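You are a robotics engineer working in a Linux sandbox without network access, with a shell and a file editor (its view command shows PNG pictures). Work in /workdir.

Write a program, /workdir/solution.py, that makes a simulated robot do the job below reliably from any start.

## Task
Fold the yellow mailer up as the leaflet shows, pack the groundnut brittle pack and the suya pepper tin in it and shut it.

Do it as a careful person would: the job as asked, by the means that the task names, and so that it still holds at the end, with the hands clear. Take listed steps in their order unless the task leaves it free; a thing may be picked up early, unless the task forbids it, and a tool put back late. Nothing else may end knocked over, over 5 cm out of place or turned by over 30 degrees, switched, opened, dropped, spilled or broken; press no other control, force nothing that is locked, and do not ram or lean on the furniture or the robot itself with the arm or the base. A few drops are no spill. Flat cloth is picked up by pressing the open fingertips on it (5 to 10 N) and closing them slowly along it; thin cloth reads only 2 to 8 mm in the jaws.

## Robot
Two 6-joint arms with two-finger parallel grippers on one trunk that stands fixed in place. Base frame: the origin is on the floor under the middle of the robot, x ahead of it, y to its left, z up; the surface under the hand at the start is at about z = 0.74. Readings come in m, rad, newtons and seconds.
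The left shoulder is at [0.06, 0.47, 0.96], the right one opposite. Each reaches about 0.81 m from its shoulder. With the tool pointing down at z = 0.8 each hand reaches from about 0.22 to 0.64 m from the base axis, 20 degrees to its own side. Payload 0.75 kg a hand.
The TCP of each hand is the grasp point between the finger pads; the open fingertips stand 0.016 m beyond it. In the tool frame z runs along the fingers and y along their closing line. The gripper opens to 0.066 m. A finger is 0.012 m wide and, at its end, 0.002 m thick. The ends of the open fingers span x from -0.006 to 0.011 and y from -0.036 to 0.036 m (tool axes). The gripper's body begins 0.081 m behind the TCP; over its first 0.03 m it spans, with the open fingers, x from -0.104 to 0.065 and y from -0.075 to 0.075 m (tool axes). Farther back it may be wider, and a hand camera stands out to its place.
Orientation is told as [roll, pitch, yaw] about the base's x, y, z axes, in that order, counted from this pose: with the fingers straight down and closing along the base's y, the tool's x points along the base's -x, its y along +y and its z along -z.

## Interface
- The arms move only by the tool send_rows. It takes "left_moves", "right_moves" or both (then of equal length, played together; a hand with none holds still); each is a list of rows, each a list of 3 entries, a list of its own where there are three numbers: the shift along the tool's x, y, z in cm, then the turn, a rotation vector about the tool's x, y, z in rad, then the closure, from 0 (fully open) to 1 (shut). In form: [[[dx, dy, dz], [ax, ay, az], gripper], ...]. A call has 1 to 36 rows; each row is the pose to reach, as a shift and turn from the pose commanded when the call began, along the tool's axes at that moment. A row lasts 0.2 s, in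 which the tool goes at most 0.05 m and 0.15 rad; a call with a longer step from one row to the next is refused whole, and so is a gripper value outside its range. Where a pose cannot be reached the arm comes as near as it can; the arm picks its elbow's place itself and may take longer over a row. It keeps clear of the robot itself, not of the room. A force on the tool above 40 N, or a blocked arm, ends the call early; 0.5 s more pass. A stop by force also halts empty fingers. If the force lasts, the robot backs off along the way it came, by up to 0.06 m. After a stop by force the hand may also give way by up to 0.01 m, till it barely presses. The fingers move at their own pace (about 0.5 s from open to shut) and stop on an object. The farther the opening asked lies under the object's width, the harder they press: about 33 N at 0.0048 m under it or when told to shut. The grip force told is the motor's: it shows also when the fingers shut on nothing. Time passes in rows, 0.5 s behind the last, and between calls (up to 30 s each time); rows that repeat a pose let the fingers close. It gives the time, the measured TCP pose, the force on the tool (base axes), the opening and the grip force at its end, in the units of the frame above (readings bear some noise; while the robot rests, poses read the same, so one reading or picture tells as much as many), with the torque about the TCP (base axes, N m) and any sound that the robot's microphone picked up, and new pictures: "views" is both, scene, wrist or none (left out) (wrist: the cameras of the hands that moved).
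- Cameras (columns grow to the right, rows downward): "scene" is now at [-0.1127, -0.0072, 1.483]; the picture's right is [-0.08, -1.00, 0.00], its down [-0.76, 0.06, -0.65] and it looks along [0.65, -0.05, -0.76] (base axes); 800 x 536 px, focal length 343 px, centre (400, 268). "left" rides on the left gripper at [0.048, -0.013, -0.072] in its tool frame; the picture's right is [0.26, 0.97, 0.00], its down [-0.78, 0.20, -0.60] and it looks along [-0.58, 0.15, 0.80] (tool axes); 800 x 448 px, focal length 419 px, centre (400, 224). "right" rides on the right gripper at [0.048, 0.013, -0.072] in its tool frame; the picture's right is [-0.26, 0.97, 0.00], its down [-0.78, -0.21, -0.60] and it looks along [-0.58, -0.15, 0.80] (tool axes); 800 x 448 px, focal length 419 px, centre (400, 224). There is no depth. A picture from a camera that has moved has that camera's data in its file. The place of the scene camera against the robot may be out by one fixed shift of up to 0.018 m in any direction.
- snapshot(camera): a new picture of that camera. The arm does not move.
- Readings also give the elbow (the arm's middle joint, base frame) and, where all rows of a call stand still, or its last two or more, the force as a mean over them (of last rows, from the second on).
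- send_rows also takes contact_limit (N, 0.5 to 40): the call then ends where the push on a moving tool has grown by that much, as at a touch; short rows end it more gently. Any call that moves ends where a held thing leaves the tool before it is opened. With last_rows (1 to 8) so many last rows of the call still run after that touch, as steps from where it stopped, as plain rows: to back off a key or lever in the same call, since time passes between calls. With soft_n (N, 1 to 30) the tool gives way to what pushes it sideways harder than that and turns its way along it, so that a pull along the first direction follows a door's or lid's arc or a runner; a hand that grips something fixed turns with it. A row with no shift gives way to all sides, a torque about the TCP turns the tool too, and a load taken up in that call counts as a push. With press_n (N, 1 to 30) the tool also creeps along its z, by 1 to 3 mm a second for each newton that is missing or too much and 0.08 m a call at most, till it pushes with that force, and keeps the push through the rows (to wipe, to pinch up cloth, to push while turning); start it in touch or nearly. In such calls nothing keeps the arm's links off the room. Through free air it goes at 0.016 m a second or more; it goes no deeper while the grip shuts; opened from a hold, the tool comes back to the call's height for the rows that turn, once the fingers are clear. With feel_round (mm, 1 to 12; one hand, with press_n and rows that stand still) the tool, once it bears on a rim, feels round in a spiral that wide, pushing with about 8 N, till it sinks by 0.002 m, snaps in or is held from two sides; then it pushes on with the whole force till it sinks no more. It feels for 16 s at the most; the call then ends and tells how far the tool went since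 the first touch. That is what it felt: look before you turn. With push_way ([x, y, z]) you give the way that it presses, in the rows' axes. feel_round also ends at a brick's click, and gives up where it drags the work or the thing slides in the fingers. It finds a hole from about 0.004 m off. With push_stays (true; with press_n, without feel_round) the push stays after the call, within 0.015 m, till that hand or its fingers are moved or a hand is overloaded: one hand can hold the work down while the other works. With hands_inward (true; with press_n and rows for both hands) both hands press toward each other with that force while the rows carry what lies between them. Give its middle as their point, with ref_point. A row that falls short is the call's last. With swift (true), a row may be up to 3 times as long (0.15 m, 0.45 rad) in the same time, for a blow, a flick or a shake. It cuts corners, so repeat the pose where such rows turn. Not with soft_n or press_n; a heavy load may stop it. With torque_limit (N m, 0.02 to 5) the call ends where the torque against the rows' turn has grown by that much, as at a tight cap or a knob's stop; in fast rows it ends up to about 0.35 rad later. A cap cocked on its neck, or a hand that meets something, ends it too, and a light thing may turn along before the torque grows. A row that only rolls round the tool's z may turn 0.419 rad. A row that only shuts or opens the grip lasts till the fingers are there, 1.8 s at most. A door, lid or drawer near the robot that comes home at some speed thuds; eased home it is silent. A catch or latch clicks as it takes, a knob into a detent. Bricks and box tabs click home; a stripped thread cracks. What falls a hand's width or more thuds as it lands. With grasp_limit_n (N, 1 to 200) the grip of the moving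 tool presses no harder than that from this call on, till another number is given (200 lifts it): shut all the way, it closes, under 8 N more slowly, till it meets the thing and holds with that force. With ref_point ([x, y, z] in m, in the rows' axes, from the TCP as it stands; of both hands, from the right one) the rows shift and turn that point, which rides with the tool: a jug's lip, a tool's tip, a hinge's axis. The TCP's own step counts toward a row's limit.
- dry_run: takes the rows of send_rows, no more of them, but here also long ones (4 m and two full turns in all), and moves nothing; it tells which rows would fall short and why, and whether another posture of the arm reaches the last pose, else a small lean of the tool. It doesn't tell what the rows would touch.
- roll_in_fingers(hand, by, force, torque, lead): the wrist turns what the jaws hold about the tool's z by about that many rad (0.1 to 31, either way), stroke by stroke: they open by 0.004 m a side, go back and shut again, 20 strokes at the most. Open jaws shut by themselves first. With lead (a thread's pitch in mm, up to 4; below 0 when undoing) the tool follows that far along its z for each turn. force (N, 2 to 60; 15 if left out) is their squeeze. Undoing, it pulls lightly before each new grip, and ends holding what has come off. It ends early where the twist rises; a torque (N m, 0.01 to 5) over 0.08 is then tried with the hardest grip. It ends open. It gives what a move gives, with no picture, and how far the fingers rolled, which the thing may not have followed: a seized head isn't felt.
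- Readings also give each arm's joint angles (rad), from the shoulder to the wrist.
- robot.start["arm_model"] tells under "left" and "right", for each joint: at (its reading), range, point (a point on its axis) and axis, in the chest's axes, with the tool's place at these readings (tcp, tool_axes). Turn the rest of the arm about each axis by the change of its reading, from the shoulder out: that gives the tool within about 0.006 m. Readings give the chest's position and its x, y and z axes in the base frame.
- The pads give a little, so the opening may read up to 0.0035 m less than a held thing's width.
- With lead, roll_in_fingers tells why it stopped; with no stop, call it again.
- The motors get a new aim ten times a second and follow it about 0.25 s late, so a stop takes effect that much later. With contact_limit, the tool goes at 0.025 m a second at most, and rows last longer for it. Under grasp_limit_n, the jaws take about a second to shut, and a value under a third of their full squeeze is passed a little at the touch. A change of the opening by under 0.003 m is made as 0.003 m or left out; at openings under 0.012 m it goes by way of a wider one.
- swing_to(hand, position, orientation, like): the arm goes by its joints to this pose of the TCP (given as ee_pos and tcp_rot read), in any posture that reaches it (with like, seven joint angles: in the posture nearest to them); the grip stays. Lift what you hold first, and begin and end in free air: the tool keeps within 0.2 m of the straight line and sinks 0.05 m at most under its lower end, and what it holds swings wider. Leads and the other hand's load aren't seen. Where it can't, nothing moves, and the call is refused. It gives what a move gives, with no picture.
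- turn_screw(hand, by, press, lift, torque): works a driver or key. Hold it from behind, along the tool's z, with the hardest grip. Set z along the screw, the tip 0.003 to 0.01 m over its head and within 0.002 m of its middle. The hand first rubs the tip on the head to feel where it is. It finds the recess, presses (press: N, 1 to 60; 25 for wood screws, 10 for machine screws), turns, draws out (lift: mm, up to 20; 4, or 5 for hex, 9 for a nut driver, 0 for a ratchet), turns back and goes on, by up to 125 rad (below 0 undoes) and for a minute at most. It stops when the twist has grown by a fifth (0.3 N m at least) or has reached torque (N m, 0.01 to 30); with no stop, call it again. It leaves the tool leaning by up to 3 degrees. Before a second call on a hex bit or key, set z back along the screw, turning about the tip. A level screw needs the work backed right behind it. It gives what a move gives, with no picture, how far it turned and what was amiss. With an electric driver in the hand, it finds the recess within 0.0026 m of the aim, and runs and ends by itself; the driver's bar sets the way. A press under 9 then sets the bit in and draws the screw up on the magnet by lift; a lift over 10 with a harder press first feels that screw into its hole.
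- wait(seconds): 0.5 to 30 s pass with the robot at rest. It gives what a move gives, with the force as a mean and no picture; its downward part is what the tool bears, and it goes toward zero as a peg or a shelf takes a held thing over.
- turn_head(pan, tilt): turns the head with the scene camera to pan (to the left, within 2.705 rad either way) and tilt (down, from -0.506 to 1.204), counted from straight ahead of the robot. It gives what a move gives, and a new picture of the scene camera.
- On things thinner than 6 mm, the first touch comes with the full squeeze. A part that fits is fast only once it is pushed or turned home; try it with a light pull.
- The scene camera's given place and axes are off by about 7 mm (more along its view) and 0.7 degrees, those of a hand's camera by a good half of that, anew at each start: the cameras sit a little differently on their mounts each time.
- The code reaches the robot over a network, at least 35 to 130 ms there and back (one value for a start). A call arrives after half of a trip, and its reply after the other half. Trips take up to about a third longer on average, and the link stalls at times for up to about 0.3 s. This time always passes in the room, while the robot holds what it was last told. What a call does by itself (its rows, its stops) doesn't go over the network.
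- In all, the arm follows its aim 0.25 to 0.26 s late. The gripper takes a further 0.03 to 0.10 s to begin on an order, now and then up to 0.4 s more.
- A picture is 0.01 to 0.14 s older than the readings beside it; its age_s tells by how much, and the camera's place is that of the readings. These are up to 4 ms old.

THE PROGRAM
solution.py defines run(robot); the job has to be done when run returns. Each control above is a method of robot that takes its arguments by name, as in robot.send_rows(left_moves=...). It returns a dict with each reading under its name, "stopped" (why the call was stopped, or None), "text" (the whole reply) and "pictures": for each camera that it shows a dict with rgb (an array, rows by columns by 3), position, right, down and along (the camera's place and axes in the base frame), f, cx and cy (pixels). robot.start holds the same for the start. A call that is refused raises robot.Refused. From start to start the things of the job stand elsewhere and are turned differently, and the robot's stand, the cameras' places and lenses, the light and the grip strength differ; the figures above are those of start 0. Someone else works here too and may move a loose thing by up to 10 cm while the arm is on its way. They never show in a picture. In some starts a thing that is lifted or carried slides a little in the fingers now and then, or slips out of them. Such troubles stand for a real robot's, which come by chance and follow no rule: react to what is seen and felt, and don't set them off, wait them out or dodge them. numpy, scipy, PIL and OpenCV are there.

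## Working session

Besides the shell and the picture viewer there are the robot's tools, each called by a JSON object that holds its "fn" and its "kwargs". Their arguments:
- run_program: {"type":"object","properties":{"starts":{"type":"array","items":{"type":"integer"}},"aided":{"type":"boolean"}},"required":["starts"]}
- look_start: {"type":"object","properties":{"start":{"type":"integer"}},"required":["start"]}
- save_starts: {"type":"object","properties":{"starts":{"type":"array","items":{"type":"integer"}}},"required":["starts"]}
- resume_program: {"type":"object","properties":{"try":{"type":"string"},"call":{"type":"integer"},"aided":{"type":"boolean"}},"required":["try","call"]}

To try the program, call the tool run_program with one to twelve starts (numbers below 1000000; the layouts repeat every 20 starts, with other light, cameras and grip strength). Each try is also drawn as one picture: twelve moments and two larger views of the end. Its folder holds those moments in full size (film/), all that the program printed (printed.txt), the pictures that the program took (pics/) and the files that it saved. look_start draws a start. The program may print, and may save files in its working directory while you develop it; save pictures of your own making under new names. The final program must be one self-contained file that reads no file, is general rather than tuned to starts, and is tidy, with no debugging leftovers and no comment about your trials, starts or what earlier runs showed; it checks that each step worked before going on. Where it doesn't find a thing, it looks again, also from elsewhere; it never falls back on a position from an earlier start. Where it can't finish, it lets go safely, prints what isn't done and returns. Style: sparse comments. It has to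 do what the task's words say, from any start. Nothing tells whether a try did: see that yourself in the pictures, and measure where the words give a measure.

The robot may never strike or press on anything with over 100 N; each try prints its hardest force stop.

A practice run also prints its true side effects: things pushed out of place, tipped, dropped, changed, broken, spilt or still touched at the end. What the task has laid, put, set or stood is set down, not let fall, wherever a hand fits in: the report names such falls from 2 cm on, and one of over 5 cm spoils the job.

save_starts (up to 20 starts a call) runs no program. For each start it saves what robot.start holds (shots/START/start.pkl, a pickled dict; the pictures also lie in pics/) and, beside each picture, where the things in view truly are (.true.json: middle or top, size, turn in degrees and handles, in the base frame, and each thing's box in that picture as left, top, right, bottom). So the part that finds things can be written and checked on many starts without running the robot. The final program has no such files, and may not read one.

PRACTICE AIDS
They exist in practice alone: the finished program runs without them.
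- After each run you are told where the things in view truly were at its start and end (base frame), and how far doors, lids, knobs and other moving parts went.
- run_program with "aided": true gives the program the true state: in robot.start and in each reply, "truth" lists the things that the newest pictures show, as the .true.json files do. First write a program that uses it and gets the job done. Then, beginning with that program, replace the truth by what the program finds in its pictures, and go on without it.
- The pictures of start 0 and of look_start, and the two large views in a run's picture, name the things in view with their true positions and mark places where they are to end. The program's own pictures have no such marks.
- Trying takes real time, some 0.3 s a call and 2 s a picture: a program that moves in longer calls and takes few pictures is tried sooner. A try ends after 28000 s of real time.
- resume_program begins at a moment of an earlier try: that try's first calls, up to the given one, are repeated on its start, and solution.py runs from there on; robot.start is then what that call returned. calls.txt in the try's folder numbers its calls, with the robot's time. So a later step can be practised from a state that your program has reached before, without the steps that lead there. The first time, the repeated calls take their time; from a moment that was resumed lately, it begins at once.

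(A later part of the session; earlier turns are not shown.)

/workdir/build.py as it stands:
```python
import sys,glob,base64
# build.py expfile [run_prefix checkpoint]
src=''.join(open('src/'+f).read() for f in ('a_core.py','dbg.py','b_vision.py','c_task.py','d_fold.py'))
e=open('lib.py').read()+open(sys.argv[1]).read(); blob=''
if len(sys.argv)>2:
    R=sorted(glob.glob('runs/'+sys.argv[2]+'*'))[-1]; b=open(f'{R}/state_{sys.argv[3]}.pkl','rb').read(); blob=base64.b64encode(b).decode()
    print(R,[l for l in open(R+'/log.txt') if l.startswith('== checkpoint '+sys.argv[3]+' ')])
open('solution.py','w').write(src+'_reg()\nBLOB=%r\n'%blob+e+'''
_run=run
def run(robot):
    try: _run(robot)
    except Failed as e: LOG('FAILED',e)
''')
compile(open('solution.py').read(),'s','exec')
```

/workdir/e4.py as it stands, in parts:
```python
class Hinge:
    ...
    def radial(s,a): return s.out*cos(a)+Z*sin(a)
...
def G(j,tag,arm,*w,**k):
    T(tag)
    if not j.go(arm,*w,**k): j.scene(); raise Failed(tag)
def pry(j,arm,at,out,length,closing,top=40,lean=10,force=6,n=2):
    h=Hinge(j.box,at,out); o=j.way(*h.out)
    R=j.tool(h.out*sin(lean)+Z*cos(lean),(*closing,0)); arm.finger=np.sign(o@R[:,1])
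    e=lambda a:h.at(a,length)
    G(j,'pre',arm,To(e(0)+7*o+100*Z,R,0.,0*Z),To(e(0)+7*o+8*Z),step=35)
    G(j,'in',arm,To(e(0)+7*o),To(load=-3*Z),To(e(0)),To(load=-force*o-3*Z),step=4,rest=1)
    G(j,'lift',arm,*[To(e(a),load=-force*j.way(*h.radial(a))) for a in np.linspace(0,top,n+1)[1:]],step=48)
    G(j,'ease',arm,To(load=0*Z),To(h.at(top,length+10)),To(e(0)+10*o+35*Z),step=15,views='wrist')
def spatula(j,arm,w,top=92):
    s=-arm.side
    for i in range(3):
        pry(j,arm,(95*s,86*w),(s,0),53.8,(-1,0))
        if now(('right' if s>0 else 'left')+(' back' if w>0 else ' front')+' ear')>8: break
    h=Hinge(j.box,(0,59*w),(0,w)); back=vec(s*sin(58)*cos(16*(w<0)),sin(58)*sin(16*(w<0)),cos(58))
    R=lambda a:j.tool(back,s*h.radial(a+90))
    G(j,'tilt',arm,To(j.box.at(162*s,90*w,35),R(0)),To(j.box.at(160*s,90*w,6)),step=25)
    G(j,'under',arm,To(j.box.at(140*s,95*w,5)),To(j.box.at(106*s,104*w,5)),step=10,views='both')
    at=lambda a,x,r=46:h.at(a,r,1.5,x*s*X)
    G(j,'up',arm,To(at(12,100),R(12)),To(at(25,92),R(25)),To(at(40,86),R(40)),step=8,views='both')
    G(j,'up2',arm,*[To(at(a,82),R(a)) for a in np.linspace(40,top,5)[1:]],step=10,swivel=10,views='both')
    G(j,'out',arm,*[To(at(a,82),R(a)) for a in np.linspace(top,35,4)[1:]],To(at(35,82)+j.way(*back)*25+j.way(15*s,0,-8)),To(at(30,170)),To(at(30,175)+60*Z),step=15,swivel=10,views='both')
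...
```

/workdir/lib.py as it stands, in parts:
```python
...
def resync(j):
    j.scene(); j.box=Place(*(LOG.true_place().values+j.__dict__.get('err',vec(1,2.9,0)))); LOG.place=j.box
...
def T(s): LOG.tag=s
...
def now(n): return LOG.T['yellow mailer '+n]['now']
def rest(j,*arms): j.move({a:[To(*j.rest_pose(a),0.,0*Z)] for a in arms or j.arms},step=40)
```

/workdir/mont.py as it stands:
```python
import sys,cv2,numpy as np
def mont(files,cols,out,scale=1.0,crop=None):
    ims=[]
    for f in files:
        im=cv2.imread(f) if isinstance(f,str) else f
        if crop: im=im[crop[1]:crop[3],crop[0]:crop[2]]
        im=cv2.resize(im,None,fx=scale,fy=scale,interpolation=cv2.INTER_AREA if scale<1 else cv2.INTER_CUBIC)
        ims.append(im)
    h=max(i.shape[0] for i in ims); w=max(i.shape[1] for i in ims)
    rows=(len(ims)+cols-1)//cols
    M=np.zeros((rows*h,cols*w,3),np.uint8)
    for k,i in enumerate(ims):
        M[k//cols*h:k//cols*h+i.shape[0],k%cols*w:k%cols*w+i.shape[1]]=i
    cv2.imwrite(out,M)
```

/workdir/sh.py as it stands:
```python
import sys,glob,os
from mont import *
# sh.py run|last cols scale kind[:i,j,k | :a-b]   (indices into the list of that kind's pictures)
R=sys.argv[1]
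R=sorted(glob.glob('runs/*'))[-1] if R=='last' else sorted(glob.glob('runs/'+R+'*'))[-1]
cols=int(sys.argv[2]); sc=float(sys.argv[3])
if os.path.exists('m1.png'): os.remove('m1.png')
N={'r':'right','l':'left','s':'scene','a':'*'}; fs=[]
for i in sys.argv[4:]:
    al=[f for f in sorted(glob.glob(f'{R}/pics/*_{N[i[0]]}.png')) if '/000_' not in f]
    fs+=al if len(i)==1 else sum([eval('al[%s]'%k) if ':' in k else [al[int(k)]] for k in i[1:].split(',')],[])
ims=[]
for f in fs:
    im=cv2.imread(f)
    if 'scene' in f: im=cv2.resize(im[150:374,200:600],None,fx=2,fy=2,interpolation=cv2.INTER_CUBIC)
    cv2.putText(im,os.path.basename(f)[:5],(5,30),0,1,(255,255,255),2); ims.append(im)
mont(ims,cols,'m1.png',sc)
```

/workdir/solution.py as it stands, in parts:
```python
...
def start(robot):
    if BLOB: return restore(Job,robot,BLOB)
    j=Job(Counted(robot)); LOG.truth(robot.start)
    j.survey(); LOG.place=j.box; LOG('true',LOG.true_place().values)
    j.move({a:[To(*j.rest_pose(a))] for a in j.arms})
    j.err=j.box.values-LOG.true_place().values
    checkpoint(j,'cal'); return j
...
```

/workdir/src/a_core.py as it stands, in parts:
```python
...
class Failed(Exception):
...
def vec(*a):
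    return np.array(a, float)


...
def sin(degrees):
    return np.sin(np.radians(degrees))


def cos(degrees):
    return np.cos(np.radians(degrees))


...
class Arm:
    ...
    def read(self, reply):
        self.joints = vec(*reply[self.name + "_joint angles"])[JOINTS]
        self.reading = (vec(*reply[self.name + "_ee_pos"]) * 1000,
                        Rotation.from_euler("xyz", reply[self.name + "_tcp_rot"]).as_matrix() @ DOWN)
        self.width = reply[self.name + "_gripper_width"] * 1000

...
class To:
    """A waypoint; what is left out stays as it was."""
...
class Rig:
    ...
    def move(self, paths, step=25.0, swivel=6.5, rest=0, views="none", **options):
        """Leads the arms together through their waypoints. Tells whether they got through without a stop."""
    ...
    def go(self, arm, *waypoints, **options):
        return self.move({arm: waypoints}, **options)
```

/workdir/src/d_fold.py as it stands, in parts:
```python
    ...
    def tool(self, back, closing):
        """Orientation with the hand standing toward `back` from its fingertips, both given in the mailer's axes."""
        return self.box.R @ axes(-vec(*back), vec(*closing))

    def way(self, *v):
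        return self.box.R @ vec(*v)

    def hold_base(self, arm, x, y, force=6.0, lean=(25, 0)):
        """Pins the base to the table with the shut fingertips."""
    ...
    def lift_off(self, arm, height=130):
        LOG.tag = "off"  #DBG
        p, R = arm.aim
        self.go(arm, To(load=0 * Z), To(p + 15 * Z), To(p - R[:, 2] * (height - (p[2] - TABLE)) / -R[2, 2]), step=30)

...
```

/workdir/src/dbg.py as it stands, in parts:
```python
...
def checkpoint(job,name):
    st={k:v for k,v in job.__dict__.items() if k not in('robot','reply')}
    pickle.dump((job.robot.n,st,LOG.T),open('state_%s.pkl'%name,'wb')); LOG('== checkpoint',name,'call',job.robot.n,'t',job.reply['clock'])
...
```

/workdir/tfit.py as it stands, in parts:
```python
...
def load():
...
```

{"fn": "resume_program", "kwargs": {"try": "runs/023_start12", "call": 32, "aided": true}}

```text
start 12: the program ran to its end; ended at 393 s after 23 calls; force stops 0; side effects: parcel is still touched; picture: runs/026_start12/film.png
truly, at the start (base frame, m): yellow mailer middle [0.306, 0.016, 0.741], turned -81.0 degrees; groundnut brittle pack middle [0.485, -0.273, 0.749], turned -5.0 degrees; yellow mailer inside top [0.309, 0.016, 0.743], turned -81.0 degrees; suya pepper tin middle [0.513, 0.244, 0.749], turned 33.0 degrees; yellow mailer left back ear middle [0.375, 0.15, 0.741], turned to 0.0 degrees (shut 90.0, open 0.0); yellow mailer left lid wing middle [0.467, 0.155, 0.741], turned to 0.0 degrees (shut 90.0, open 0.0); yellow mailer right outer wall middle [0.327, -0.113, 0.741], turned to -0.0 degrees (shut 90.0, open 0.0); yellow mailer left outer wall middle [0.284, 0.145, 0.741], turned to -0.0 degrees (shut 90.0, open 0.0); yellow mailer right wall top middle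 [0.333, -0.149, 0.741], turned to 0.0 degrees (shut 90.0, open 0.0); yellow mailer back wall middle [0.396, 0.031, 0.741], turned to -0.0 degrees (shut 90.0, open 0.0); yellow mailer left wall top middle [0.278, 0.18, 0.741], turned to 0.0 degrees (shut 90.0, open 0.0); yellow mailer right inner wall middle [0.339, -0.184, 0.741], turned to 0.0 degrees (shut 90.0, open 0.0); yellow mailer right back ear middle [0.414, -0.089, 0.741], turned to 0.0 degrees (shut 90.0, open 0.0); yellow mailer lid middle [0.485, 0.045, 0.741], turned to -0.0 degrees (shut 90.0, open 0.0); yellow mailer left inner wall middle [0.273, 0.215, 0.741], turned to 0.0 degrees (shut 90.0, open 0.0); yellow mailer right front ear middle [0.236, -0.119, 0.741], turned to -0.0 degrees (shut 90.0, open 0.0)
truly, at the end (base frame, m): yellow mailer middle [0.348, -0.007, 0.741], turned -91.0 degrees; groundnut brittle pack middle [0.485, -0.273, 0.749], turned -5.0 degrees; yellow mailer inside top [0.352, -0.007, 0.743], turned -91.0 degrees; suya pepper tin middle [0.513, 0.244, 0.749], turned 33.0 degrees; yellow mailer front wall middle [0.27, -0.007, 0.768], turned to 53.8 degrees (shut 90.0, open 0.0); yellow mailer left outer wall middle [0.35, 0.124, 0.742], turned to 0.0 degrees (shut 90.0, open 0.0); yellow mailer back wall middle [0.44, -0.008, 0.741], turned to -0.0 degrees (shut 90.0, open 0.0); yellow mailer left front ear middle [0.272, 0.115, 0.767], turned to 0.0 degrees (shut 90.0, open 0.0); yellow mailer left back ear middle [0.44, 0.113, 0.742], turned to 0.0 degrees (shut 90.0, open 0.0); yellow mailer left wall top middle [0.35, 0.159, 0.742], turned to 0.1 degrees (shut 90.0, open 0.0); yellow mailer right outer wall middle [0.347, -0.138, 0.742], turned to 0.0 degrees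 (shut 90.0, open 0.0); yellow mailer left inner wall middle [0.35, 0.195, 0.742], turned to -0.0 degrees (shut 90.0, open 0.0); yellow mailer right back ear middle [0.437, -0.13, 0.742], turned to 0.0 degrees (shut 90.0, open 0.0); yellow mailer right wall top middle [0.347, -0.174, 0.742], turned to 0.1 degrees (shut 90.0, open 0.0); yellow mailer lid middle [0.53, -0.009, 0.741], turned to -0.0 degrees (shut 90.0, open 0.0); yellow mailer left lid wing middle [0.531, 0.102, 0.742], turned to 0.0 degrees (shut 90.0, open 0.0)
truly, parts that move: yellow mailer left back ear turns from 90 (shut) to 0 (open) degrees: 0 at the start, 0 to 0 on the way, 0 at the end; yellow mailer left lid wing turns from 90 (shut) to 0 (open) degrees: 0 at the start, 0 to 0 on the way, 0 at the end; yellow mailer right outer wall turns from 90 (shut) to 0 (open) degrees: -0 at the start, -0 to -0 on the way, 0 at the end; yellow mailer left outer wall turns from 90 (shut) to 0 (open) degrees: -0 at the start, -0 to 0.1 on the way, 0 at the end; yellow mailer right wall top turns from 90 (shut) to 0 (open) degrees: 0 at the start, 0 to 0.1 on the way, 0.1 at the end; yellow mailer back wall turns from 90 (shut) to 0 (open) degrees: -0 at the start, -0 to -0 on the way, -0 at the end; yellow mailer left wall top turns from 90 (shut) to 0 (open) degrees: 0 at the start, 0 to 0.1 on the way, 0.1 at the end; yellow mailer right inner wall turns from 90 (shut) to 0 (open) degrees: 0 at the start, 0 to 0 on the way, -0 at the end
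```

```bash
cd /workdir && ./lg
```

```text
33 over |L p(-20 -9 13) e(0 1 1) F(-6 -5 3) w0   # M(346 -6 742)y-91 t0 F=44 rfe=16 
34 hold |L p(-18 -8 5) e(2 2 0) F(-3 -2 19) w0   # M(346 -7 741)y-91 t0 F=44 rfe=16 
35 snap 
36 pre |R p(30 -120 31) e(0 2 -1) F(0 -0 2) w0  DECK right 11  
37 push |R p(24 -69 52) e(-6 -1 5) F(5 -6 4) w0  DECK right 13  # M(347 -6 741)y-91 t0 F=89 rfe=16 
39 snap # M(347 -6 741)y-91 t0 F=92 rfe=16 
real 41.046884059906006
40 rel |R p(30 -122 32) e(0 -0 -0) F(-7 3 -2) w0  DECK right 11  # M(347 -6 741)y-91 t0 F=53 rfe=16 
41 push |R p(25 -70 50) e(-5 -1 2) F(1 -4 1) w0  DECK right 13  # M(347 -6 741)y-91 t0 F=90 rfe=16 
44 snap # M(348 -7 741)y-91 t0 F=93 rfe=16 
real 92.29089164733887
45 rel |R p(31 -121 32) e(1 1 -0) F(-8 2 -4) w0  DECK right 11  # M(348 -7 741)y-91 t0 F=54 rfe=16 
46 push |R p(26 -69 50) e(-4 -1 2) F(3 -5 1) w0  DECK right 13  # M(348 -7 741)y-91 t0 F=90 rfe=16 
51 snap # M(348 -7 741)y-91 t0 F=93 rfe=16 
real 171.28054070472717
52 rel |R p(31 -122 31) e(1 0 -1) F(-7 2 -4) w0  DECK right 11  # M(348 -7 741)y-91 t0 F=54 rfe=16 
55 snap 
```

```bash
cd /workdir
sed -n '/^def run/,$p' runs/022_start12/solution.py | head -30; sed -n '/^def run/,$p' runs/023_start12/solution.py | head -30; ./lg 022 200; ./lg 023 200; python3 -c "
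import pickle;s=pickle.load(open('shots/12/start.pkl','rb'));print(s['arm_model']['right']['range'])"
```

```text
def run(robot):
    j=start(robot); L,R=j.arms; arm=R; s=1; w=-1
    j.hold_base(L,10,-35,force=20,lean=(32,15)); resync(j)
    for i in range(3):
        pry(j,arm,(95*s,86*w),(s,0),53.8,(-1,0))
        if now('right front ear')>8: break
    h=Hinge(j.box,(0,59*w),(0,w)); back=vec(s*sin(58)*cos(16*(w<0)),sin(58)*sin(16*(w<0)),cos(58))
    Q=lambda a:j.tool(back,s*h.radial(a+90))
    G(j,'tilt',arm,To(j.box.at(162*s,90*w,35),Q(0)),To(j.box.at(160*s,90*w,6)),step=25)
    G(j,'under',arm,To(j.box.at(140*s,97*w,5)),To(j.box.at(104*s,108*w,5)),step=10,views='both')
    checkpoint(j,'under')
    at=lambda a,x,r=50:h.at(a,r,1.5,x*s*X)
    n=lambda a:j.way(*h.radial(a+90))
    G(j,'wedge',arm,To(j.box.at(96,-109,4.5),load=4*Z-j.way(5,0,0)),To(j.box.at(88,-109,7),load=7*Z-j.way(8,0,0)),step=5,rest=2,views='both')
    for a in (15,30,45,60):
        T('a%d'%a); j.move({arm:[To(at(a,84),Q(a),load=8*n(a)-j.way(4,0,0))],L:[To(load=-20*Z-j.way(0,5*sin(a),0))]},step=8,rest=2,views='both')
    G(j,'out',arm,To(at(40,84),Q(40),load=0*Z),To(at(22,86),Q(22)),To(at(20,100)+j.way(*back)*30),To(at(20,175)+10*Z),To(at(20,175)+60*Z),step=15,views='both')
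    j.lift_off(L); rest(j); resync(j); checkpoint(j,'fup')
    j.hold_base(L,5,48,force=20,lean=(25,22)); resync(j)
    h=Hinge(j.box,(24,-59),(0,-1)); arm.finger=0
    R0=j.tool((sin(12),-sin(4),1),(-1,0,0)); R1=j.tool((sin(15),-sin(15),1),(-1,0,0)); n=lambda a:j.way(*h.radial(a+90))
    G(j,'pre',arm,To(j.box.at(24,-140,120),R0,1.),To(j.box.at(24,-140,14)),step=25)
    for a,r,off in ((60,44,12),(85,48,8),(105,52,5),(125,54,4),(145,54,3),(160,54,2),(175,54,1.5)):
        T('o%d'%a); j.move({arm:[To(h.at(a,r,off),R1 if a>70 else R0,load=8*n(a))],L:[To(load=-20*Z-j.way(0,5*sin(a),0))]},step=10,rest=2,views='both')
    G(j,'release',arm,To(h.at(150,54),load=0*Z),*[To(h.at(a,54,6)) for a in (130,110,90,70)],To(h.at(70,64+40)),step=15,views='wrist')
    j.lift_off(L); rest(j); resync(j); checkpoint(j,'front')

_run=run
def run(robot):
    try: _run(robot)
def run(robot):
    j=start(robot); L,R=j.arms; arm=R; s=1; w=-1
    h=Hinge(j.box,(0,59*w),(0,w)); back=vec(s*sin(58)*cos(16*(w<0)),sin(58)*sin(16*(w<0)),cos(58))
    Q=lambda a:j.tool(back,s*h.radial(a+90))
    at=lambda a,x,r=50:h.at(a,r,1.5,x*s*X)
    n=lambda a:j.way(*h.radial(a+90))
    G(j,'wedge',arm,To(j.box.at(96,-109,4.5),load=4*Z-j.way(5,0,0)),To(j.box.at(88,-109,7),load=7*Z-j.way(8,0,0)),To(at(15,84),Q(15),load=7*n(15)-j.way(4,0,0)),step=5,rest=1,views='both')
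    for aa in ((30,45,60),(75,90)):
        T('a%d'%aa[-1]); j.move({arm:[To(at(a,82),Q(a),load=4*n(a)-j.way(2,0,0)) for a in aa],L:[To(load=-20*Z-j.way(0,3*sin(a),0)) for a in aa]},step=8,rest=1,views='both')
    G(j,'out',arm,To(at(70,82),Q(70),load=0*Z),To(at(50,82),Q(50)),To(at(33,86),Q(40)),To(at(28,100)+j.way(*back)*30),To(at(28,175)+10*Z),To(at(28,175)+60*Z),step=15,views='both')
    j.lift_off(L); rest(j); resync(j); checkpoint(j,'fup')
    j.hold_base(L,0,48,force=15,lean=(25,22)); resync(j)
    h=Hinge(j.box,(24,-59),(0,-1)); arm.finger=0
    R0=j.tool((sin(12),-sin(2),1),(-1,0,0)); R1=j.tool((sin(15),-sin(15),1),(-1,0,0)); n=lambda a:j.way(*h.radial(a+90))
    G(j,'pre',arm,To(j.box.at(24,-122,120),R0,1.),To(j.box.at(24,-122,32)),step=25)
    for a,r,off in ((85,48,8),(105,52,5),(125,54,4),(145,54,3),(160,54,2),(175,54,1.5)):
        T('o%d'%a); j.move({arm:[To(h.at(a,r,off),R1 if a>90 else R0,load=4*n(a))],L:[To(load=-15*Z-j.way(0,3*sin(a),0))]},step=10,rest=2,views='both')
    G(j,'press',arm,To(load=-15*Z),step=10,rest=2,views='both')
    G(j,'release',arm,To(h.at(150,54),load=0*Z),*[To(h.at(a,54,6)) for a in (130,110,90,70)],To(h.at(70,64+40)),step=15,views='wrist')
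    j.lift_off(L); rest(j); resync(j); checkpoint(j,'front')

_run=run
def run(robot):
    try: _run(robot)
    except Failed as e: LOG('FAILED',e)
17 over |L p(11 -37 12) e(1 -2 0) F(-6 -4 3) w0   # M(345 -5 742)y-91 t0 
18 hold |L p(12 -35 5) e(2 -0 1) F(-5 -3 24) w0   # M(345 -6 741)y-91 t0 
19 snap 
20 pre |R p(157 -87 7) e(1 -1 -1) F(-2 1 3) w66   
21 in |R p(150 -86 -1) e(1 -0 -1) F(8 -2 3) w66   
22 lift |R p(137 -86 33) e(0 -0 -2) F(3 0 -4) w66   # M(345 -6 741)y-91 t0 rfe=38 
23 ease |R p(159 -88 35) e(0 -2 -0) F(-5 3 -3) w66   # M(345 -6 741)y-91 t0 rfe=14 
24 tilt |R p(161 -90 5) e(1 0 -1) F(3 -3 4) w66   
25 under |R p(106 -107 4) e(2 1 -1) F(5 -2 3) w66   # M(345 -6 741)y-91 t0 rfe=29 
== checkpoint under call 25 t 70.3
26 wedge |R p(92 -107 6) e(4 2 -1) F(15 -2 -5) w66   # M(345 -6 741)y-91 t0 F=13 rfe=36 
27 a15 |R p(87 -106 12) e(3 2 -1) F(11 -5 -4) w66 |L p(10 -34 5) e(1 1 1) F(-7 -3 27) w0   # M(346 -5 741)y-91 t0 F=20 rfe=32 
28 a30 |R p(86 -100 24) e(2 3 -1) F(7 -4 -12) w66 |L p(10 -35 5) e(1 -0 0) F(-9 -4 26) w0   # M(346 -5 741)y-91 t0 F=36 rfe=29 
29 a45 |R p(85 -88 36) e(1 7 0) F(4 -4 -10) w66 |L p(10 -35 5) e(1 0 0) F(-5 2 26) w0   # M(346 -5 741)y-91 t0 F=56 rfe=25 
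30 a60 |R p(82 -78 48) e(-2 7 4) F(5 -9 2) w66 |L p(10 -35 5) e(1 0 1) F(-6 0 26) w0   # M(346 -5 741)y-91 t0 F=73 rfe=19 
31 out |R p(175 -107 75) e(0 -1 -2) F(-3 3 -6) w66   # M(346 -5 741)y-91 t0 F=35 rfe=16 
32 off |L p(-70 5 131) e(-1 1 1) F(6 7 -3) w0   # M(346 -6 741)y-91 t0 F=35 rfe=16 
33 move |L p(-335 -24 192) e(0 1 2) F(4 6 1) w66 |R p(325 -11 191) e(-0 2 1) F(-3 5 -2) w66   
34 snap 
== checkpoint fup call 34 t 91.8
35 over |L p(3 49 11) e(-2 1 -1) F(-8 -9 2) w0   
36 hold |L p(6 50 5) e(1 2 0) F(4 6 23) w0   # M(346 -7 741)y-91 t0 F=35 rfe=16 
37 snap 
38 pre |R p(23 -139 41) e(-1 1 27) F(-2 0 3) w0  DECK right 0 right hand out of reach, approached as far as the arm can: row 18 (row 18: the arm would meet the robot's body; short by 0.005 m and 0.0 r
39 snap 
FAILED pre
26 wedge |R p(89 -107 11) e(5 1 -2) F(15 -7 -2) w66   # M(345 -6 741)y-91 t0 F=20 rfe=32 
27 a60 |R p(83 -82 43) e(1 3 -1) F(6 -7 0) w66 |L p(11 -34 5) e(2 1 1) F(-7 -2 25) w0   # M(345 -6 741)y-91 t0 F=66 rfe=21 
28 a90 |R p(81 -61 51) e(-1 -1 -0) F(4 -7 4) w66 |L p(11 -35 5) e(2 -0 1) F(-8 -3 24) w0   # M(345 -6 741)y-91 t0 F=91 rfe=16 
29 out |R p(175 -105 82) e(0 -1 -1) F(-2 3 -5) w66   # M(345 -6 741)y-91 t0 F=44 rfe=16 
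30 off |L p(-69 5 131) e(0 1 1) F(6 7 -3) w0   # M(346 -6 742)y-91 t0 F=44 rfe=16 
31 move |L p(-333 -24 192) e(1 1 2) F(4 5 1) w66 |R p(324 -12 192) e(-1 0 2) F(-4 5 2) w66   
32 snap 
== checkpoint fup call 32 t 91.4
33 over |L p(0 49 12) e(0 1 0) F(-9 -9 3) w0   
34 hold |L p(1 49 5) e(1 1 0) F(-4 -4 20) w0   # M(346 -6 741)y-91 t0 F=44 rfe=16 
35 snap 
36 pre |R p(24 -121 32) e(-0 1 -0) F(-1 1 2) w0   
37 o85 |R p(20 -70 55) e(-4 1 6) F(5 -6 6) w0 |L p(1 50 4) e(1 2 -0) F(-1 4 18) w0   # M(347 -6 741)y-91 t0 F=88 rfe=16 
38 o105 |R p(21 -57 53) e(-3 -7 -0) F(-6 -3 -2) w0 |L p(-0 51 4) e(0 3 -0) F(-6 -3 20) w0   # M(347 -6 742)y-91 t0 F=98 rfe=16 
39 o125 |R p(13 -44 51) e(-11 -13 3) F(6 -10 7) w0 |L p(1 51 7) e(1 3 2) F(-7 -3 22) w0   # M(347 -6 743)y-91 t1 F=112 rfe=15 lbe=1 lo=1 ro=-5 rt=4 lw=1 
40 o145 |R p(14 -38 40) e(0 0 0) F(-6 2 -4) w0 |L p(2 50 7) e(0 0 0) F(2 3 0) w0 STOP stopped in row 3 (left hand): the force on the tool passed its limit at 40 N (the readings are from after the stop
41 o160 |R p(25 -13 22) e(1 -4 0) F(5 -5 4) w0 |L p(1 51 5) e(-1 0 -2) F(0 0 15) w0   # M(399 -6 741)y-89 t0 F=94 rfe=10 lbe=1 rt=1 lw=1 
42 o175 |R p(25 -12 6) e(1 -7 -2) F(8 -6 3) w0 |L p(1 51 6) e(-1 1 -1) F(-4 -6 14) w0   # M(399 -6 741)y-89 t0 F=97 rfe=10 lbe=1 rt=1 lw=1 
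43 press |R p(28 -14 0) e(4 -8 -8) F(4 -3 7) w0   
44 release |R p(24 -98 103) e(-0 -2 5) F(-1 0 -5) w0   # M(399 -6 741)y-89 t0 F=65 rfe=10 lbe=1 rt=1 lw=1 
45 off |L p(-58 102 127) e(-1 1 -3) F(-0 0 -4) w0   
46 move |L p(-335 -25 189) e(-0 1 -1) F(3 5 1) w66 |R p(325 -16 195) e(-0 -2 5) F(-1 1 -5) w66   
47 snap 
== checkpoint front call 47 t 126.2
[[-3.05433, 3.05433], [-1.81514, 1.22173], [0.0, 0.0], [0.03491, 3.10669], [-3.05433, 3.05433], [-1.8326, 2.19911], [-3.05433, 3.05433]]
```

```bash
cd /workdir && python3 - <<'E'
s=open('p1.py').read()
s=s[:s.index('def spatula')]
s+='''
def hand(j,arm,out,aft,closing):
    t=lambda a:np.tan(np.radians(a))
    return j.tool((-arm.side*t(out),t(aft),1),closing)
def pin(j,arm,x,y,force,R,via=None):
    arm.finger=0; p=j.box.at(x,y,12)
    G(j,'over',arm,To(p+(125*Z+j.way(-arm.side*30,0,0) if via is None else j.way(*via)),R,1.),To(p),step=35)
    G(j,'pin',arm,To(j.box.at(x,y,4.5)),To(load=-force*Z),step=5)
def name(s,w): return ('right' if s>0 else 'left')+(' back' if w>0 else ' front')+' ear'
def spatula(j,arm,other,w,top,hold=0):
    s=-arm.side
    for i in range(3):
        pry(j,arm,(95*s,86*w),(s,0),53.8,(-1,0))
        if now(name(s,w))>8: break
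    h=Hinge(j.box,(0,59*w),(0,w)); az=16*(w<0); back=vec(s*sin(58)*cos(az),sin(58)*sin(az),cos(58))
    Q=lambda a:j.tool(back,s*h.radial(a+90))
    P=lambda x,y,z:j.box.at(x*s,y*w,z)
    at=lambda a,x,r=50:h.at(a,r,1.5,x*s*X)
    n=lambda a:j.way(*h.radial(a+90)); inw=j.way(-s,0,0)
    G(j,'tilt',arm,To(P(162,90,35),Q(0)),To(P(160,90,6)),step=25)
    G(j,'under',arm,To(P(140,97,5)),To(P(104,108,5)),step=10,views='both')
    G(j,'wedge',arm,To(P(96,109,4.5),load=4*Z+5*inw),To(P(88,109,7),load=7*Z+8*inw),To(at(15,84),Q(15),load=7*n(15)+4*inw),step=5,rest=1,views='both')
    aa=np.linspace(15,top,5)[1:]; pl=other.load.copy()
    T('up')
    if not j.move({arm:[To(at(a,82),Q(a),load=4*n(a)+2*inw) for a in aa],other:[To(load=pl+j.way(0,3*w*sin(a),0)) for a in aa]},step=8,rest=1+hold,views='both'): raise Failed('up')
    e=0.5*top-16
    T('out'); j.move({arm:[To(at(top-20,82),Q(top-20),load=0*Z),To(at(e+5,86),Q(e+12)),To(at(e,100)+j.way(*back)*30),To(at(e,175)+10*Z),To(at(e,175)+60*Z)],other:[To(load=pl)]},step=15,views='both')
def flatten(j,arm,w,a,depth=24):
    s=-arm.side; h=Hinge(j.box,(0,59*w),(0,w)); arm.finger=0
    R=hand(j,arm,25,-w*15,(-1,0,0) if w<0 else (0,-s,0))
    at=lambda off,x:h.at(a,36,off,x*s*X)
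    G(j,'fl0',arm,To(at(-30,140)+50*Z,R,1.),To(at(-25,138)),step=30)
    G(j,'fl1',arm,To(at(depth,130)),step=10,rest=1,views='scene')
    G(j,'fl2',arm,To(at(-25,138)),To(at(-30,150)+60*Z),step=20,views='scene')
'''
open('p1.py','w').write(s)
E
cat p1.py > e4.py && cat >> e4.py <<'E'
def run(robot):
    j=start(robot); L,R=j.arms; arm=R; s=1
    pin(j,L,5,28,20,hand(j,L,17,-15,(1,0,0))); resync(j)
    spatula(j,R,L,1,68,hold=10)
    checkpoint(j,'bup')
    flatten(j,R,1,now('back wall'))
    j.lift_off(L); rest(j); resync(j); checkpoint(j,'bflat')
    pin(j,L,-142,-20,15,hand(j,L,35,0,(0,-1,0))); resync(j)
    h=Hinge(j.box,(0,59),(0,1)); a0=now('back wall'); R.finger=0
    Q=j.tool((sin(78),-0.1,cos(78)),(0,-1,0))
    at=lambda a,x=66,off=10:h.at(a,200,off,x*X)
    G(j,'pre',R,To(at(a0,150,35)+30*Z,Q,1.),To(at(a0,120,35)),To(at(a0,66,35)),step=30,views='both')
    for aa in ((a0+10,60,75,90),(100,110),(120,),(130,),(140,),(150,)):
        G(j,'l%d'%aa[-1],R,*[To(at(a)) for a in aa],step=20,rest=1,views='scene')
    G(j,'back',R,*[To(at(a)) for a in (130,110,90,70,55)],To(at(55,170)),step=25,views='scene')
    j.lift_off(L); rest(j); resync(j); checkpoint(j,'back')
E
python3 build.py e4.py 024 front
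```

```text
runs/024_start12 ['== checkpoint front call 47 t 125.6\n']
```

{"fn": "resume_program", "kwargs": {"try": "runs/024_start12", "call": 47, "aided": true}}

```text
start 12: the program ran to its end; ended at 186 s after 23 calls; force stops 0; side effects: parcel left side is still touched; picture: runs/027_start12/film.png
truly, at the start (base frame, m): yellow mailer middle [0.306, 0.016, 0.741], turned -81.0 degrees; groundnut brittle pack middle [0.485, -0.273, 0.749], turned -5.0 degrees; yellow mailer inside top [0.309, 0.016, 0.743], turned -81.0 degrees; suya pepper tin middle [0.513, 0.244, 0.749], turned 33.0 degrees; yellow mailer left back ear middle [0.375, 0.15, 0.741], turned to 0.0 degrees (shut 90.0, open 0.0); yellow mailer left lid wing middle [0.467, 0.155, 0.741], turned to 0.0 degrees (shut 90.0, open 0.0); yellow mailer right outer wall middle [0.327, -0.113, 0.741], turned to -0.0 degrees (shut 90.0, open 0.0); yellow mailer left outer wall middle [0.284, 0.145, 0.741], turned to -0.0 degrees (shut 90.0, open 0.0); yellow mailer right wall top middle [0.333, -0.149, 0.741], turned to 0.0 degrees (shut 90.0, open 0.0); yellow mailer back wall middle [0.396, 0.031, 0.741], turned to -0.0 degrees (shut 90.0, open 0.0); yellow mailer left wall top middle [0.278, 0.18, 0.741], turned to 0.0 degrees (shut 90.0, open 0.0); yellow mailer right inner wall middle [0.339, -0.184, 0.741], turned to 0.0 degrees (shut 90.0, open 0.0); yellow mailer right back ear middle [0.414, -0.089, 0.741], turned to 0.0 degrees (shut 90.0, open 0.0); yellow mailer lid middle [0.485, 0.045, 0.741], turned to -0.0 degrees (shut 90.0, open 0.0); yellow mailer left inner wall middle [0.273, 0.215, 0.741], turned to 0.0 degrees (shut 90.0, open 0.0); yellow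 mailer right front ear middle [0.236, -0.119, 0.741], turned to -0.0 degrees (shut 90.0, open 0.0)
truly, at the end (base frame, m): yellow mailer middle [0.357, -0.006, 0.742], turned -90.0 degrees; groundnut brittle pack middle [0.507, -0.219, 0.749], turned -6.0 degrees; yellow mailer inside top [0.361, -0.006, 0.743], turned -90.0 degrees; suya pepper tin middle [0.513, 0.244, 0.749], turned 33.0 degrees; yellow mailer left wall top middle [0.358, 0.161, 0.741], turned to 0.4 degrees (shut 90.0, open 0.0); yellow mailer left outer wall middle [0.358, 0.125, 0.741], turned to -0.0 degrees (shut 90.0, open 0.0); yellow mailer left inner wall middle [0.358, 0.196, 0.742], turned to 0.0 degrees (shut 90.0, open 0.0); yellow mailer left front ear middle [0.289, 0.115, 0.772], turned to -11.9 degrees (shut 90.0, open 0.0); yellow mailer right lid wing middle [0.537, -0.118, 0.759], turned to 0.3 degrees (shut 90.0, open 0.0); yellow mailer left back ear middle [0.447, 0.115, 0.746], turned to 1.2 degrees (shut 90.0, open 0.0); yellow mailer front wall middle [0.294, -0.006, 0.774], turned to 83.1 degrees (shut 90.0, open 0.0); yellow mailer tuck flap middle [0.622, -0.007, 0.771], turned to -0.0 degrees (shut 90.0, open 0.0); yellow mailer right back ear middle [0.445, -0.127, 0.749], turned to 6.9 degrees (shut 90.0, open 0.0); yellow mailer lid middle [0.537, -0.007, 0.759], turned to -0.2 degrees (shut 90.0, open 0.0); yellow mailer back wall middle [0.448, -0.006, 0.746], turned to 8.2 degrees (shut 90.0, open 0.0); yellow mailer left lid wing middle [0.538, 0.104, 0.759], turned to 1.2 degrees (shut 90.0, open 0.0)
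truly, parts that move: yellow mailer left back ear turns from 90 (shut) to 0 (open) degrees: 0 at the start, 0 to 1.4 on the way, 1.2 at the end; yellow mailer left lid wing turns from 90 (shut) to 0 (open) degrees: 0 at the start, 0 to 1.3 on the way, 1.2 at the end; yellow mailer right outer wall turns from 90 (shut) to 0 (open) degrees: -0 at the start, -5.6 to 0.2 on the way, 0.1 at the end; yellow mailer left outer wall turns from 90 (shut) to 0 (open) degrees: -0 at the start, -0 to 1.8 on the way, -0 at the end; yellow mailer right wall top turns from 90 (shut) to 0 (open) degrees: 0 at the start, 0 to 4.3 on the way, 0.7 at the end; yellow mailer back wall turns from 90 (shut) to 0 (open) degrees: -0 at the start, -0.1 to 60.1 on the way, 8.2 at the end; yellow mailer left wall top turns from 90 (shut) to 0 (open) degrees: 0 at the start, 0 to 0.4 on the way, 0.4 at the end; yellow mailer right inner wall turns from 90 (shut) to 0 (open) degrees: 0 at the start, 0 to 0.9 on the way, 0.8 at the end
```

```bash
cd /workdir && ./lg
```

```text
48 over |L p(3 27 11) e(-2 -1 -1) F(-7 -4 3) w0   # M(355 -4 741)y-91 t0 F=83 lfe=-12 rfe=-8 lbe=1 rt=1 ri=1 lw=1 
49 pin |L p(5 28 4) e(-0 -0 -0) F(-5 -3 24) w0   # M(355 -5 741)y-91 t0 F=83 lfe=-12 rfe=-8 lbe=1 rt=1 ri=1 lw=1 
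50 snap 
51 pre |R p(154 85 6) e(-1 -1 -2) F(-1 1 3) w66   
52 in |R p(148 86 -0) e(-0 0 -0) F(10 -6 4) w66   
53 lift |R p(138 85 33) e(1 -1 -2) F(4 0 -3) w66   # M(355 -5 741)y-91 t0 F=83 lfe=-12 rfe=-8 lbe=1 rbe=37 rt=1 ri=1 lw=1 
54 ease |R p(159 84 34) e(-0 -2 -1) F(-6 7 -4) w66   # M(355 -5 741)y-91 t0 F=83 lfe=-12 rfe=-8 lbe=1 rbe=13 rt=1 ri=1 lw=1 
55 tilt |R p(161 92 6) e(1 2 0) F(5 -6 10) w66   
56 under |R p(109 114 6) e(5 6 1) F(5 -5 6) w66   # M(355 -5 741)y-91 t0 F=83 lfe=-12 rfe=-8 lbe=1 rbe=28 rt=1 ri=1 lw=1 
57 wedge |R p(91 113 12) e(7 5 -1) F(2 11 -11) w66   # M(356 -5 741)y-91 t0 F=83 B=16 lfe=-12 rfe=-8 lbe=1 rbe=28 rt=1 ri=1 lw=1 
58 up |R p(94 88 44) e(12 9 -3) F(2 10 -9) w66 |L p(3 28 3) e(-1 0 -2) F(-5 -6 26) w0   # M(356 -5 741)y-91 t0 F=83 B=60 lfe=-12 rfe=-8 lbe=1 rbe=20 rt=1 ri=1 lw=1 rw=-3 
59 out |R p(173 107 75) e(-2 -0 -0) F(-2 6 -5) w66 |L p(3 28 4) e(-1 0 -1) F(-2 -2 25) w0   # M(356 -5 741)y-91 t0 F=83 B=26 lfe=-12 rfe=-8 lbe=1 rbe=15 rt=1 ri=1 lw=1 rw=-2 
== checkpoint bup call 59 t 159.9
60 fl0 |R p(139 80 39) e(1 -1 -1) F(-1 0 3) w0   
61 fl1 |R p(125 103 5) e(-5 1 9) F(7 -10 17) w0   # M(356 -5 741)y-90 t0 F=83 lfe=-12 rfe=-8 lbe=1 rt=1 ri=1 lw=1 
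62 fl2 |R p(149 77 103) e(-1 -1 -1) F(-1 1 -4) w0   # M(356 -5 741)y-90 t0 F=83 B=7 lfe=-12 rfe=-8 lbe=1 rbe=7 rt=1 ri=1 lw=1 
63 off |L p(-33 -4 131) e(1 1 1) F(7 5 -2) w0   # M(357 -5 750)y-90 t8 F=83 B=8 lfe=-12 rfe=-8 lbe=1 rbe=7 rt=1 ri=1 lw=1 
64 move |L p(-333 -34 191) e(1 1 1) F(3 5 -1) w66 |R p(326 -22 192) e(-0 0 2) F(-3 6 -1) w66   
65 snap 
== checkpoint bflat call 65 t 174.1
66 over |L p(-142 -21 13) e(0 -1 1) F(-3 -3 3) w0   # M(356 -5 745)y-90 t3 F=83 B=8 lfe=-12 rfe=-8 lbe=1 rbe=7 rt=1 ri=1 lw=1 
67 pin |L p(-141 -21 5) e(1 -1 0) F(-8 -7 23) w0   # M(357 -6 742)y-90 t0 F=83 B=8 lfe=-12 rfe=-8 lbe=1 rbe=7 rt=1 ri=1 lw=1 
68 snap 
69 pre |R p(154 258 38) e(88 -4 42) F(4 -13 13) w0  TABLE right -16 REACH right 0 [ 0.2  1.3  0.9  1.6  1.2 -2.2] right hand out of reach, approached as far as the arm can: row 15 (row 15: joint 2 at its end (1 is at the shoulder)
70 snap 
FAILED pre
```

```bash
cd /workdir && python3 sh.py 027 2 0.8 s1,2,3 r2,3,4
```

```text
(no output)
```

View /workdir/m1.png

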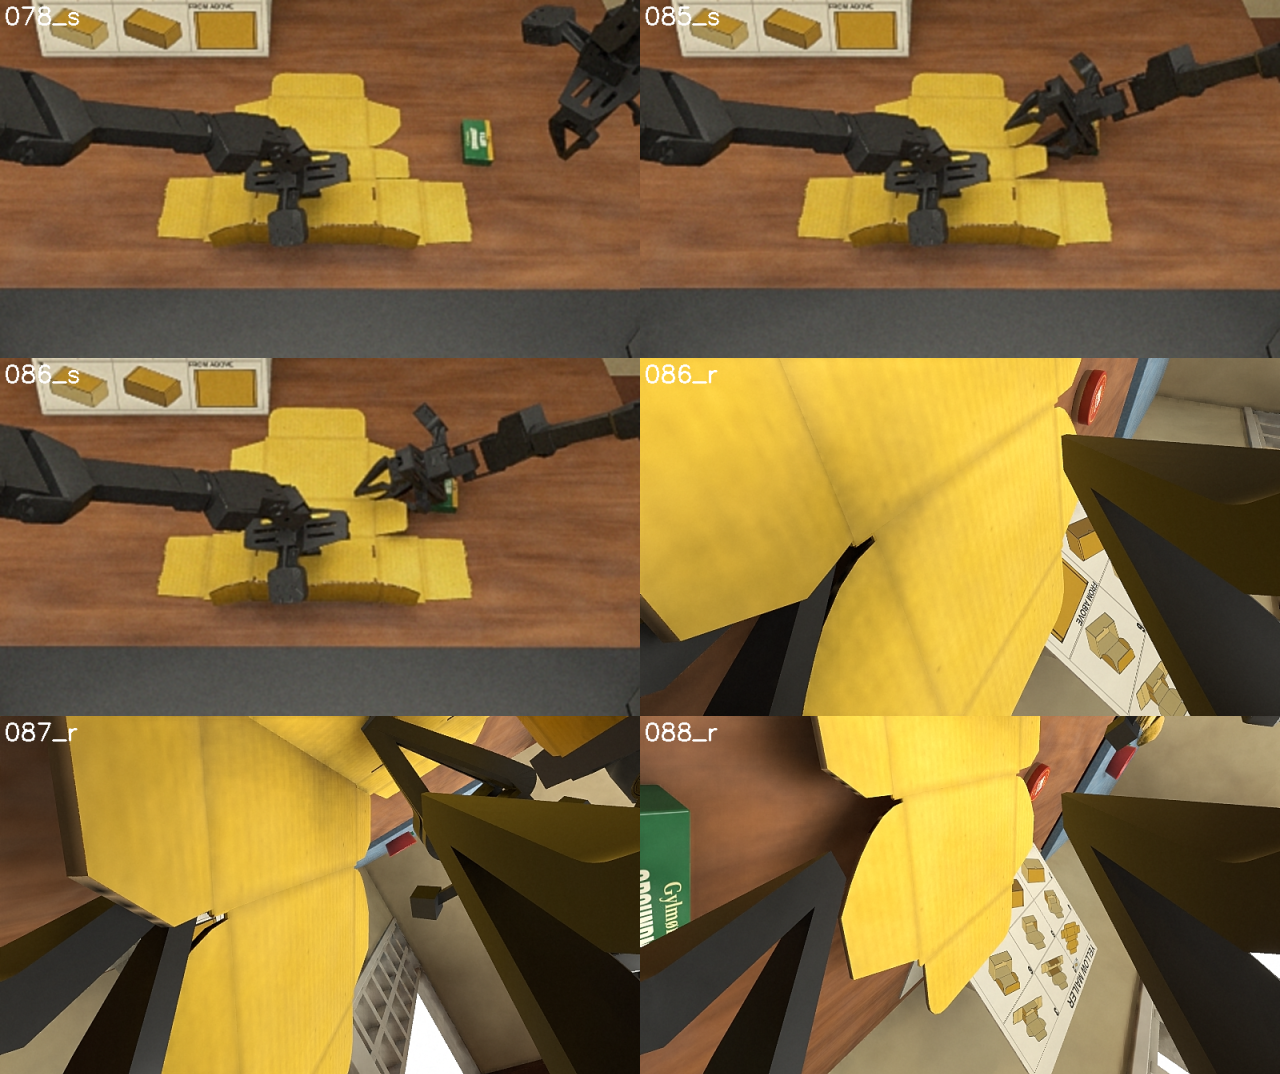

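```bash
cd /workdir && cat p1.py > e4.py && cat >> e4.py <<'E'
def run(robot):
    j=start(robot); L,R=j.arms; arm=R; s=1; w=-1
    j.hold_base(L,-35,-10,force=15,lean=(28,15)); resync(j)
    h=Hinge(j.box,(35,-59),(0,-1)); arm.finger=0
    R0=j.tool((sin(15),-sin(4),1),(-1,0,0)); n=lambda a:j.way(*h.radial(a+90))
    j.go(arm,To(j.box.at(35,-90,120),R0,1.),step=25)
    for back in (8,16,16,16):
        a=now('front wall')
        G(j,'rev',arm,To(h.at(a+15,80,0)),To(h.at(a+15,55,-4)),To(h.at(a-back,55,-5),load=-1*n(a)),step=15,rest=1,views='scene')
        G(j,'off',arm,To(h.at(a+15,55,-4),load=0*Z),To(h.at(a+15,80,0)),step=15,views='scene')
        a=now('front wall')
        G(j,'push',arm,To(h.at(a,82,0)),To(h.at(a,72,22)),To(h.at(a,48,20)),To(h.at(max(a,70),46,8),load=2*n(70)),To(h.at(88,46,8),load=3*n(88)),step=12,rest=1,views='scene')
        G(j,'rel',arm,To(h.at(70,46,8),load=0*Z),To(j.box.at(35,-118,36)),To(j.box.at(35,-118,90)),step=15,views='scene')
E
python3 build.py e4.py 023 fup
```

```text
runs/023_start12 ['== checkpoint fup call 32 t 91.4\n']
```

{"fn": "resume_program", "kwargs": {"try": "runs/023_start12", "call": 32, "aided": true}}

```text
start 12: the program ran to its end; ended at 143 s after 20 calls; force stops 0; side effects: parcel is still touched; picture: runs/028_start12/film.png
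truly, at the start (base frame, m): yellow mailer middle [0.306, 0.016, 0.741], turned -81.0 degrees; groundnut brittle pack middle [0.485, -0.273, 0.749], turned -5.0 degrees; yellow mailer inside top [0.309, 0.016, 0.743], turned -81.0 degrees; suya pepper tin middle [0.513, 0.244, 0.749], turned 33.0 degrees; yellow mailer left back ear middle [0.375, 0.15, 0.741], turned to 0.0 degrees (shut 90.0, open 0.0); yellow mailer left lid wing middle [0.467, 0.155, 0.741], turned to 0.0 degrees (shut 90.0, open 0.0); yellow mailer right outer wall middle [0.327, -0.113, 0.741], turned to -0.0 degrees (shut 90.0, open 0.0); yellow mailer left outer wall middle [0.284, 0.145, 0.741], turned to -0.0 degrees (shut 90.0, open 0.0); yellow mailer right wall top middle [0.333, -0.149, 0.741], turned to 0.0 degrees (shut 90.0, open 0.0); yellow mailer back wall middle [0.396, 0.031, 0.741], turned to -0.0 degrees (shut 90.0, open 0.0); yellow mailer left wall top middle [0.278, 0.18, 0.741], turned to 0.0 degrees (shut 90.0, open 0.0); yellow mailer right inner wall middle [0.339, -0.184, 0.741], turned to 0.0 degrees (shut 90.0, open 0.0); yellow mailer right back ear middle [0.414, -0.089, 0.741], turned to 0.0 degrees (shut 90.0, open 0.0); yellow mailer lid middle [0.485, 0.045, 0.741], turned to -0.0 degrees (shut 90.0, open 0.0); yellow mailer left inner wall middle [0.273, 0.215, 0.741], turned to 0.0 degrees (shut 90.0, open 0.0); yellow mailer right front ear middle [0.236, -0.119, 0.741], turned to -0.0 degrees (shut 90.0, open 0.0)
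truly, at the end (base frame, m): yellow mailer middle [0.35, -0.005, 0.741], turned -91.0 degrees; groundnut brittle pack middle [0.485, -0.273, 0.749], turned -5.0 degrees; suya pepper tin middle [0.513, 0.244, 0.749], turned 33.0 degrees; yellow mailer left outer wall middle [0.351, 0.126, 0.742], turned to 0.1 degrees (shut 90.0, open 0.0); yellow mailer front wall middle [0.269, -0.004, 0.766], turned to 48.4 degrees (shut 90.0, open 0.0); yellow mailer left front ear middle [0.271, 0.117, 0.765], turned to 0.0 degrees (shut 90.0, open 0.0); yellow mailer back wall middle [0.441, -0.006, 0.742], turned to 0.0 degrees (shut 90.0, open 0.0); yellow mailer right front ear middle [0.274, -0.124, 0.77], turned to 15.9 degrees (shut 90.0, open 0.0); yellow mailer left wall top middle [0.352, 0.162, 0.742], turned to 0.1 degrees (shut 90.0, open 0.0); yellow mailer left back ear middle [0.441, 0.115, 0.742], turned to 0.0 degrees (shut 90.0, open 0.0); yellow mailer left inner wall middle [0.352, 0.197, 0.742], turned to -0.0 degrees (shut 90.0, open 0.0); yellow mailer right outer wall middle [0.348, -0.136, 0.742], turned to 0.0 degrees (shut 90.0, open 0.0); yellow mailer right back ear middle [0.439, -0.127, 0.742], turned to 0.0 degrees (shut 90.0, open 0.0); yellow mailer lid middle [0.531, -0.007, 0.742], turned to -0.0 degrees (shut 90.0, open 0.0); yellow mailer left lid wing middle [0.533, 0.104, 0.742], turned to 0.0 degrees (shut 90.0, open 0.0); yellow mailer right wall top middle [0.348, -0.172, 0.742], turned to 0.1 degrees (shut 90.0, open 0.0)
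truly, parts that move: yellow mailer left back ear turns from 90 (shut) to 0 (open) degrees: 0 at the start, 0 to 0 on the way, 0 at the end; yellow mailer left lid wing turns from 90 (shut) to 0 (open) degrees: 0 at the start, 0 to 0 on the way, 0 at the end; yellow mailer right outer wall turns from 90 (shut) to 0 (open) degrees: -0 at the start, -0 to -0 on the way, 0 at the end; yellow mailer left outer wall turns from 90 (shut) to 0 (open) degrees: -0 at the start, -0 to 0.1 on the way, 0.1 at the end; yellow mailer right wall top turns from 90 (shut) to 0 (open) degrees: 0 at the start, 0 to 0.1 on the way, 0.1 at the end; yellow mailer back wall turns from 90 (shut) to 0 (open) degrees: -0 at the start, -0 to -0 on the way, 0 at the end; yellow mailer left wall top turns from 90 (shut) to 0 (open) degrees: 0 at the start, 0 to 0.1 on the way, 0.1 at the end; yellow mailer right inner wall turns from 90 (shut) to 0 (open) degrees: 0 at the start, 0 to 0 on the way, -0 at the end
```

```bash
cd /workdir && ./lg
```

```text
33 over |L p(-35 -9 13) e(0 1 1) F(-5 -5 3) w0   # M(346 -6 742)y-91 t0 F=44 rfe=16 
34 hold |L p(-34 -7 5) e(1 3 1) F(-7 -5 20) w0   # M(346 -6 741)y-91 t0 F=44 rfe=16 
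35 snap 
36 move |R p(35 -90 120) e(0 0 -0) F(6 -2 1) w0   
37 rev |R p(35 -101 37) e(-0 -1 -1) F(-2 1 2) w0   # M(346 -6 741)y-91 t0 F=36 rfe=16 
38 off |R p(34 -101 70) e(-1 -1 -0) F(-7 3 -4) w0   # M(346 -6 741)y-91 t0 F=35 rfe=16 
39 push |R p(32 -69 52) e(-3 0 5) F(7 -7 1) w0  DECK right 0  # M(348 -5 741)y-91 t0 F=89 rfe=16 
40 rel |R p(34 -119 92) e(-1 -1 2) F(0 0 -4) w0   # M(348 -5 741)y-91 t0 F=46 rfe=16 
41 rev |R p(36 -103 32) e(1 1 -1) F(-1 0 3) w0   # M(348 -5 741)y-91 t0 F=30 rfe=16 
42 off |R p(36 -97 71) e(1 1 -1) F(-7 3 -4) w0   # M(348 -5 741)y-91 t0 F=35 rfe=16 
43 push |R p(33 -69 51) e(-2 -1 4) F(5 -6 -0) w0  DECK right 0  # M(349 -5 741)y-91 t0 F=88 rfe=16 
44 rel |R p(35 -119 91) e(0 -1 1) F(-0 1 -5) w0   # M(349 -5 741)y-91 t0 F=47 rfe=16 
45 rev |R p(36 -102 34) e(1 1 -0) F(-2 1 3) w0   # M(349 -5 741)y-91 t0 F=31 rfe=16 
46 off |R p(37 -95 71) e(2 1 -1) F(-6 4 -3) w0   # M(349 -5 741)y-91 t0 F=36 rfe=16 
47 push |R p(33 -67 52) e(-2 2 5) F(7 -6 -1) w0  DECK right 0  # M(350 -5 741)y-91 t0 F=89 rfe=16 
48 rel |R p(35 -118 91) e(0 0 1) F(0 1 -5) w0   # M(350 -5 741)y-91 t0 F=48 rfe=16 
49 rev |R p(37 -103 33) e(2 0 -2) F(-2 2 3) w0   # M(350 -5 741)y-91 t0 F=31 rfe=16 
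50 off |R p(34 -95 74) e(-1 0 1) F(-7 3 -4) w0   # M(350 -5 741)y-91 t0 F=37 rfe=16 
51 push |R p(34 -68 52) e(-1 0 5) F(7 -6 -0) w0  DECK right 0  # M(350 -5 741)y-91 t0 F=88 rfe=16 
52 rel |R p(35 -120 90) e(0 -2 0) F(-0 0 -6) w0   # M(350 -5 741)y-91 t0 F=48 rfe=16 
```

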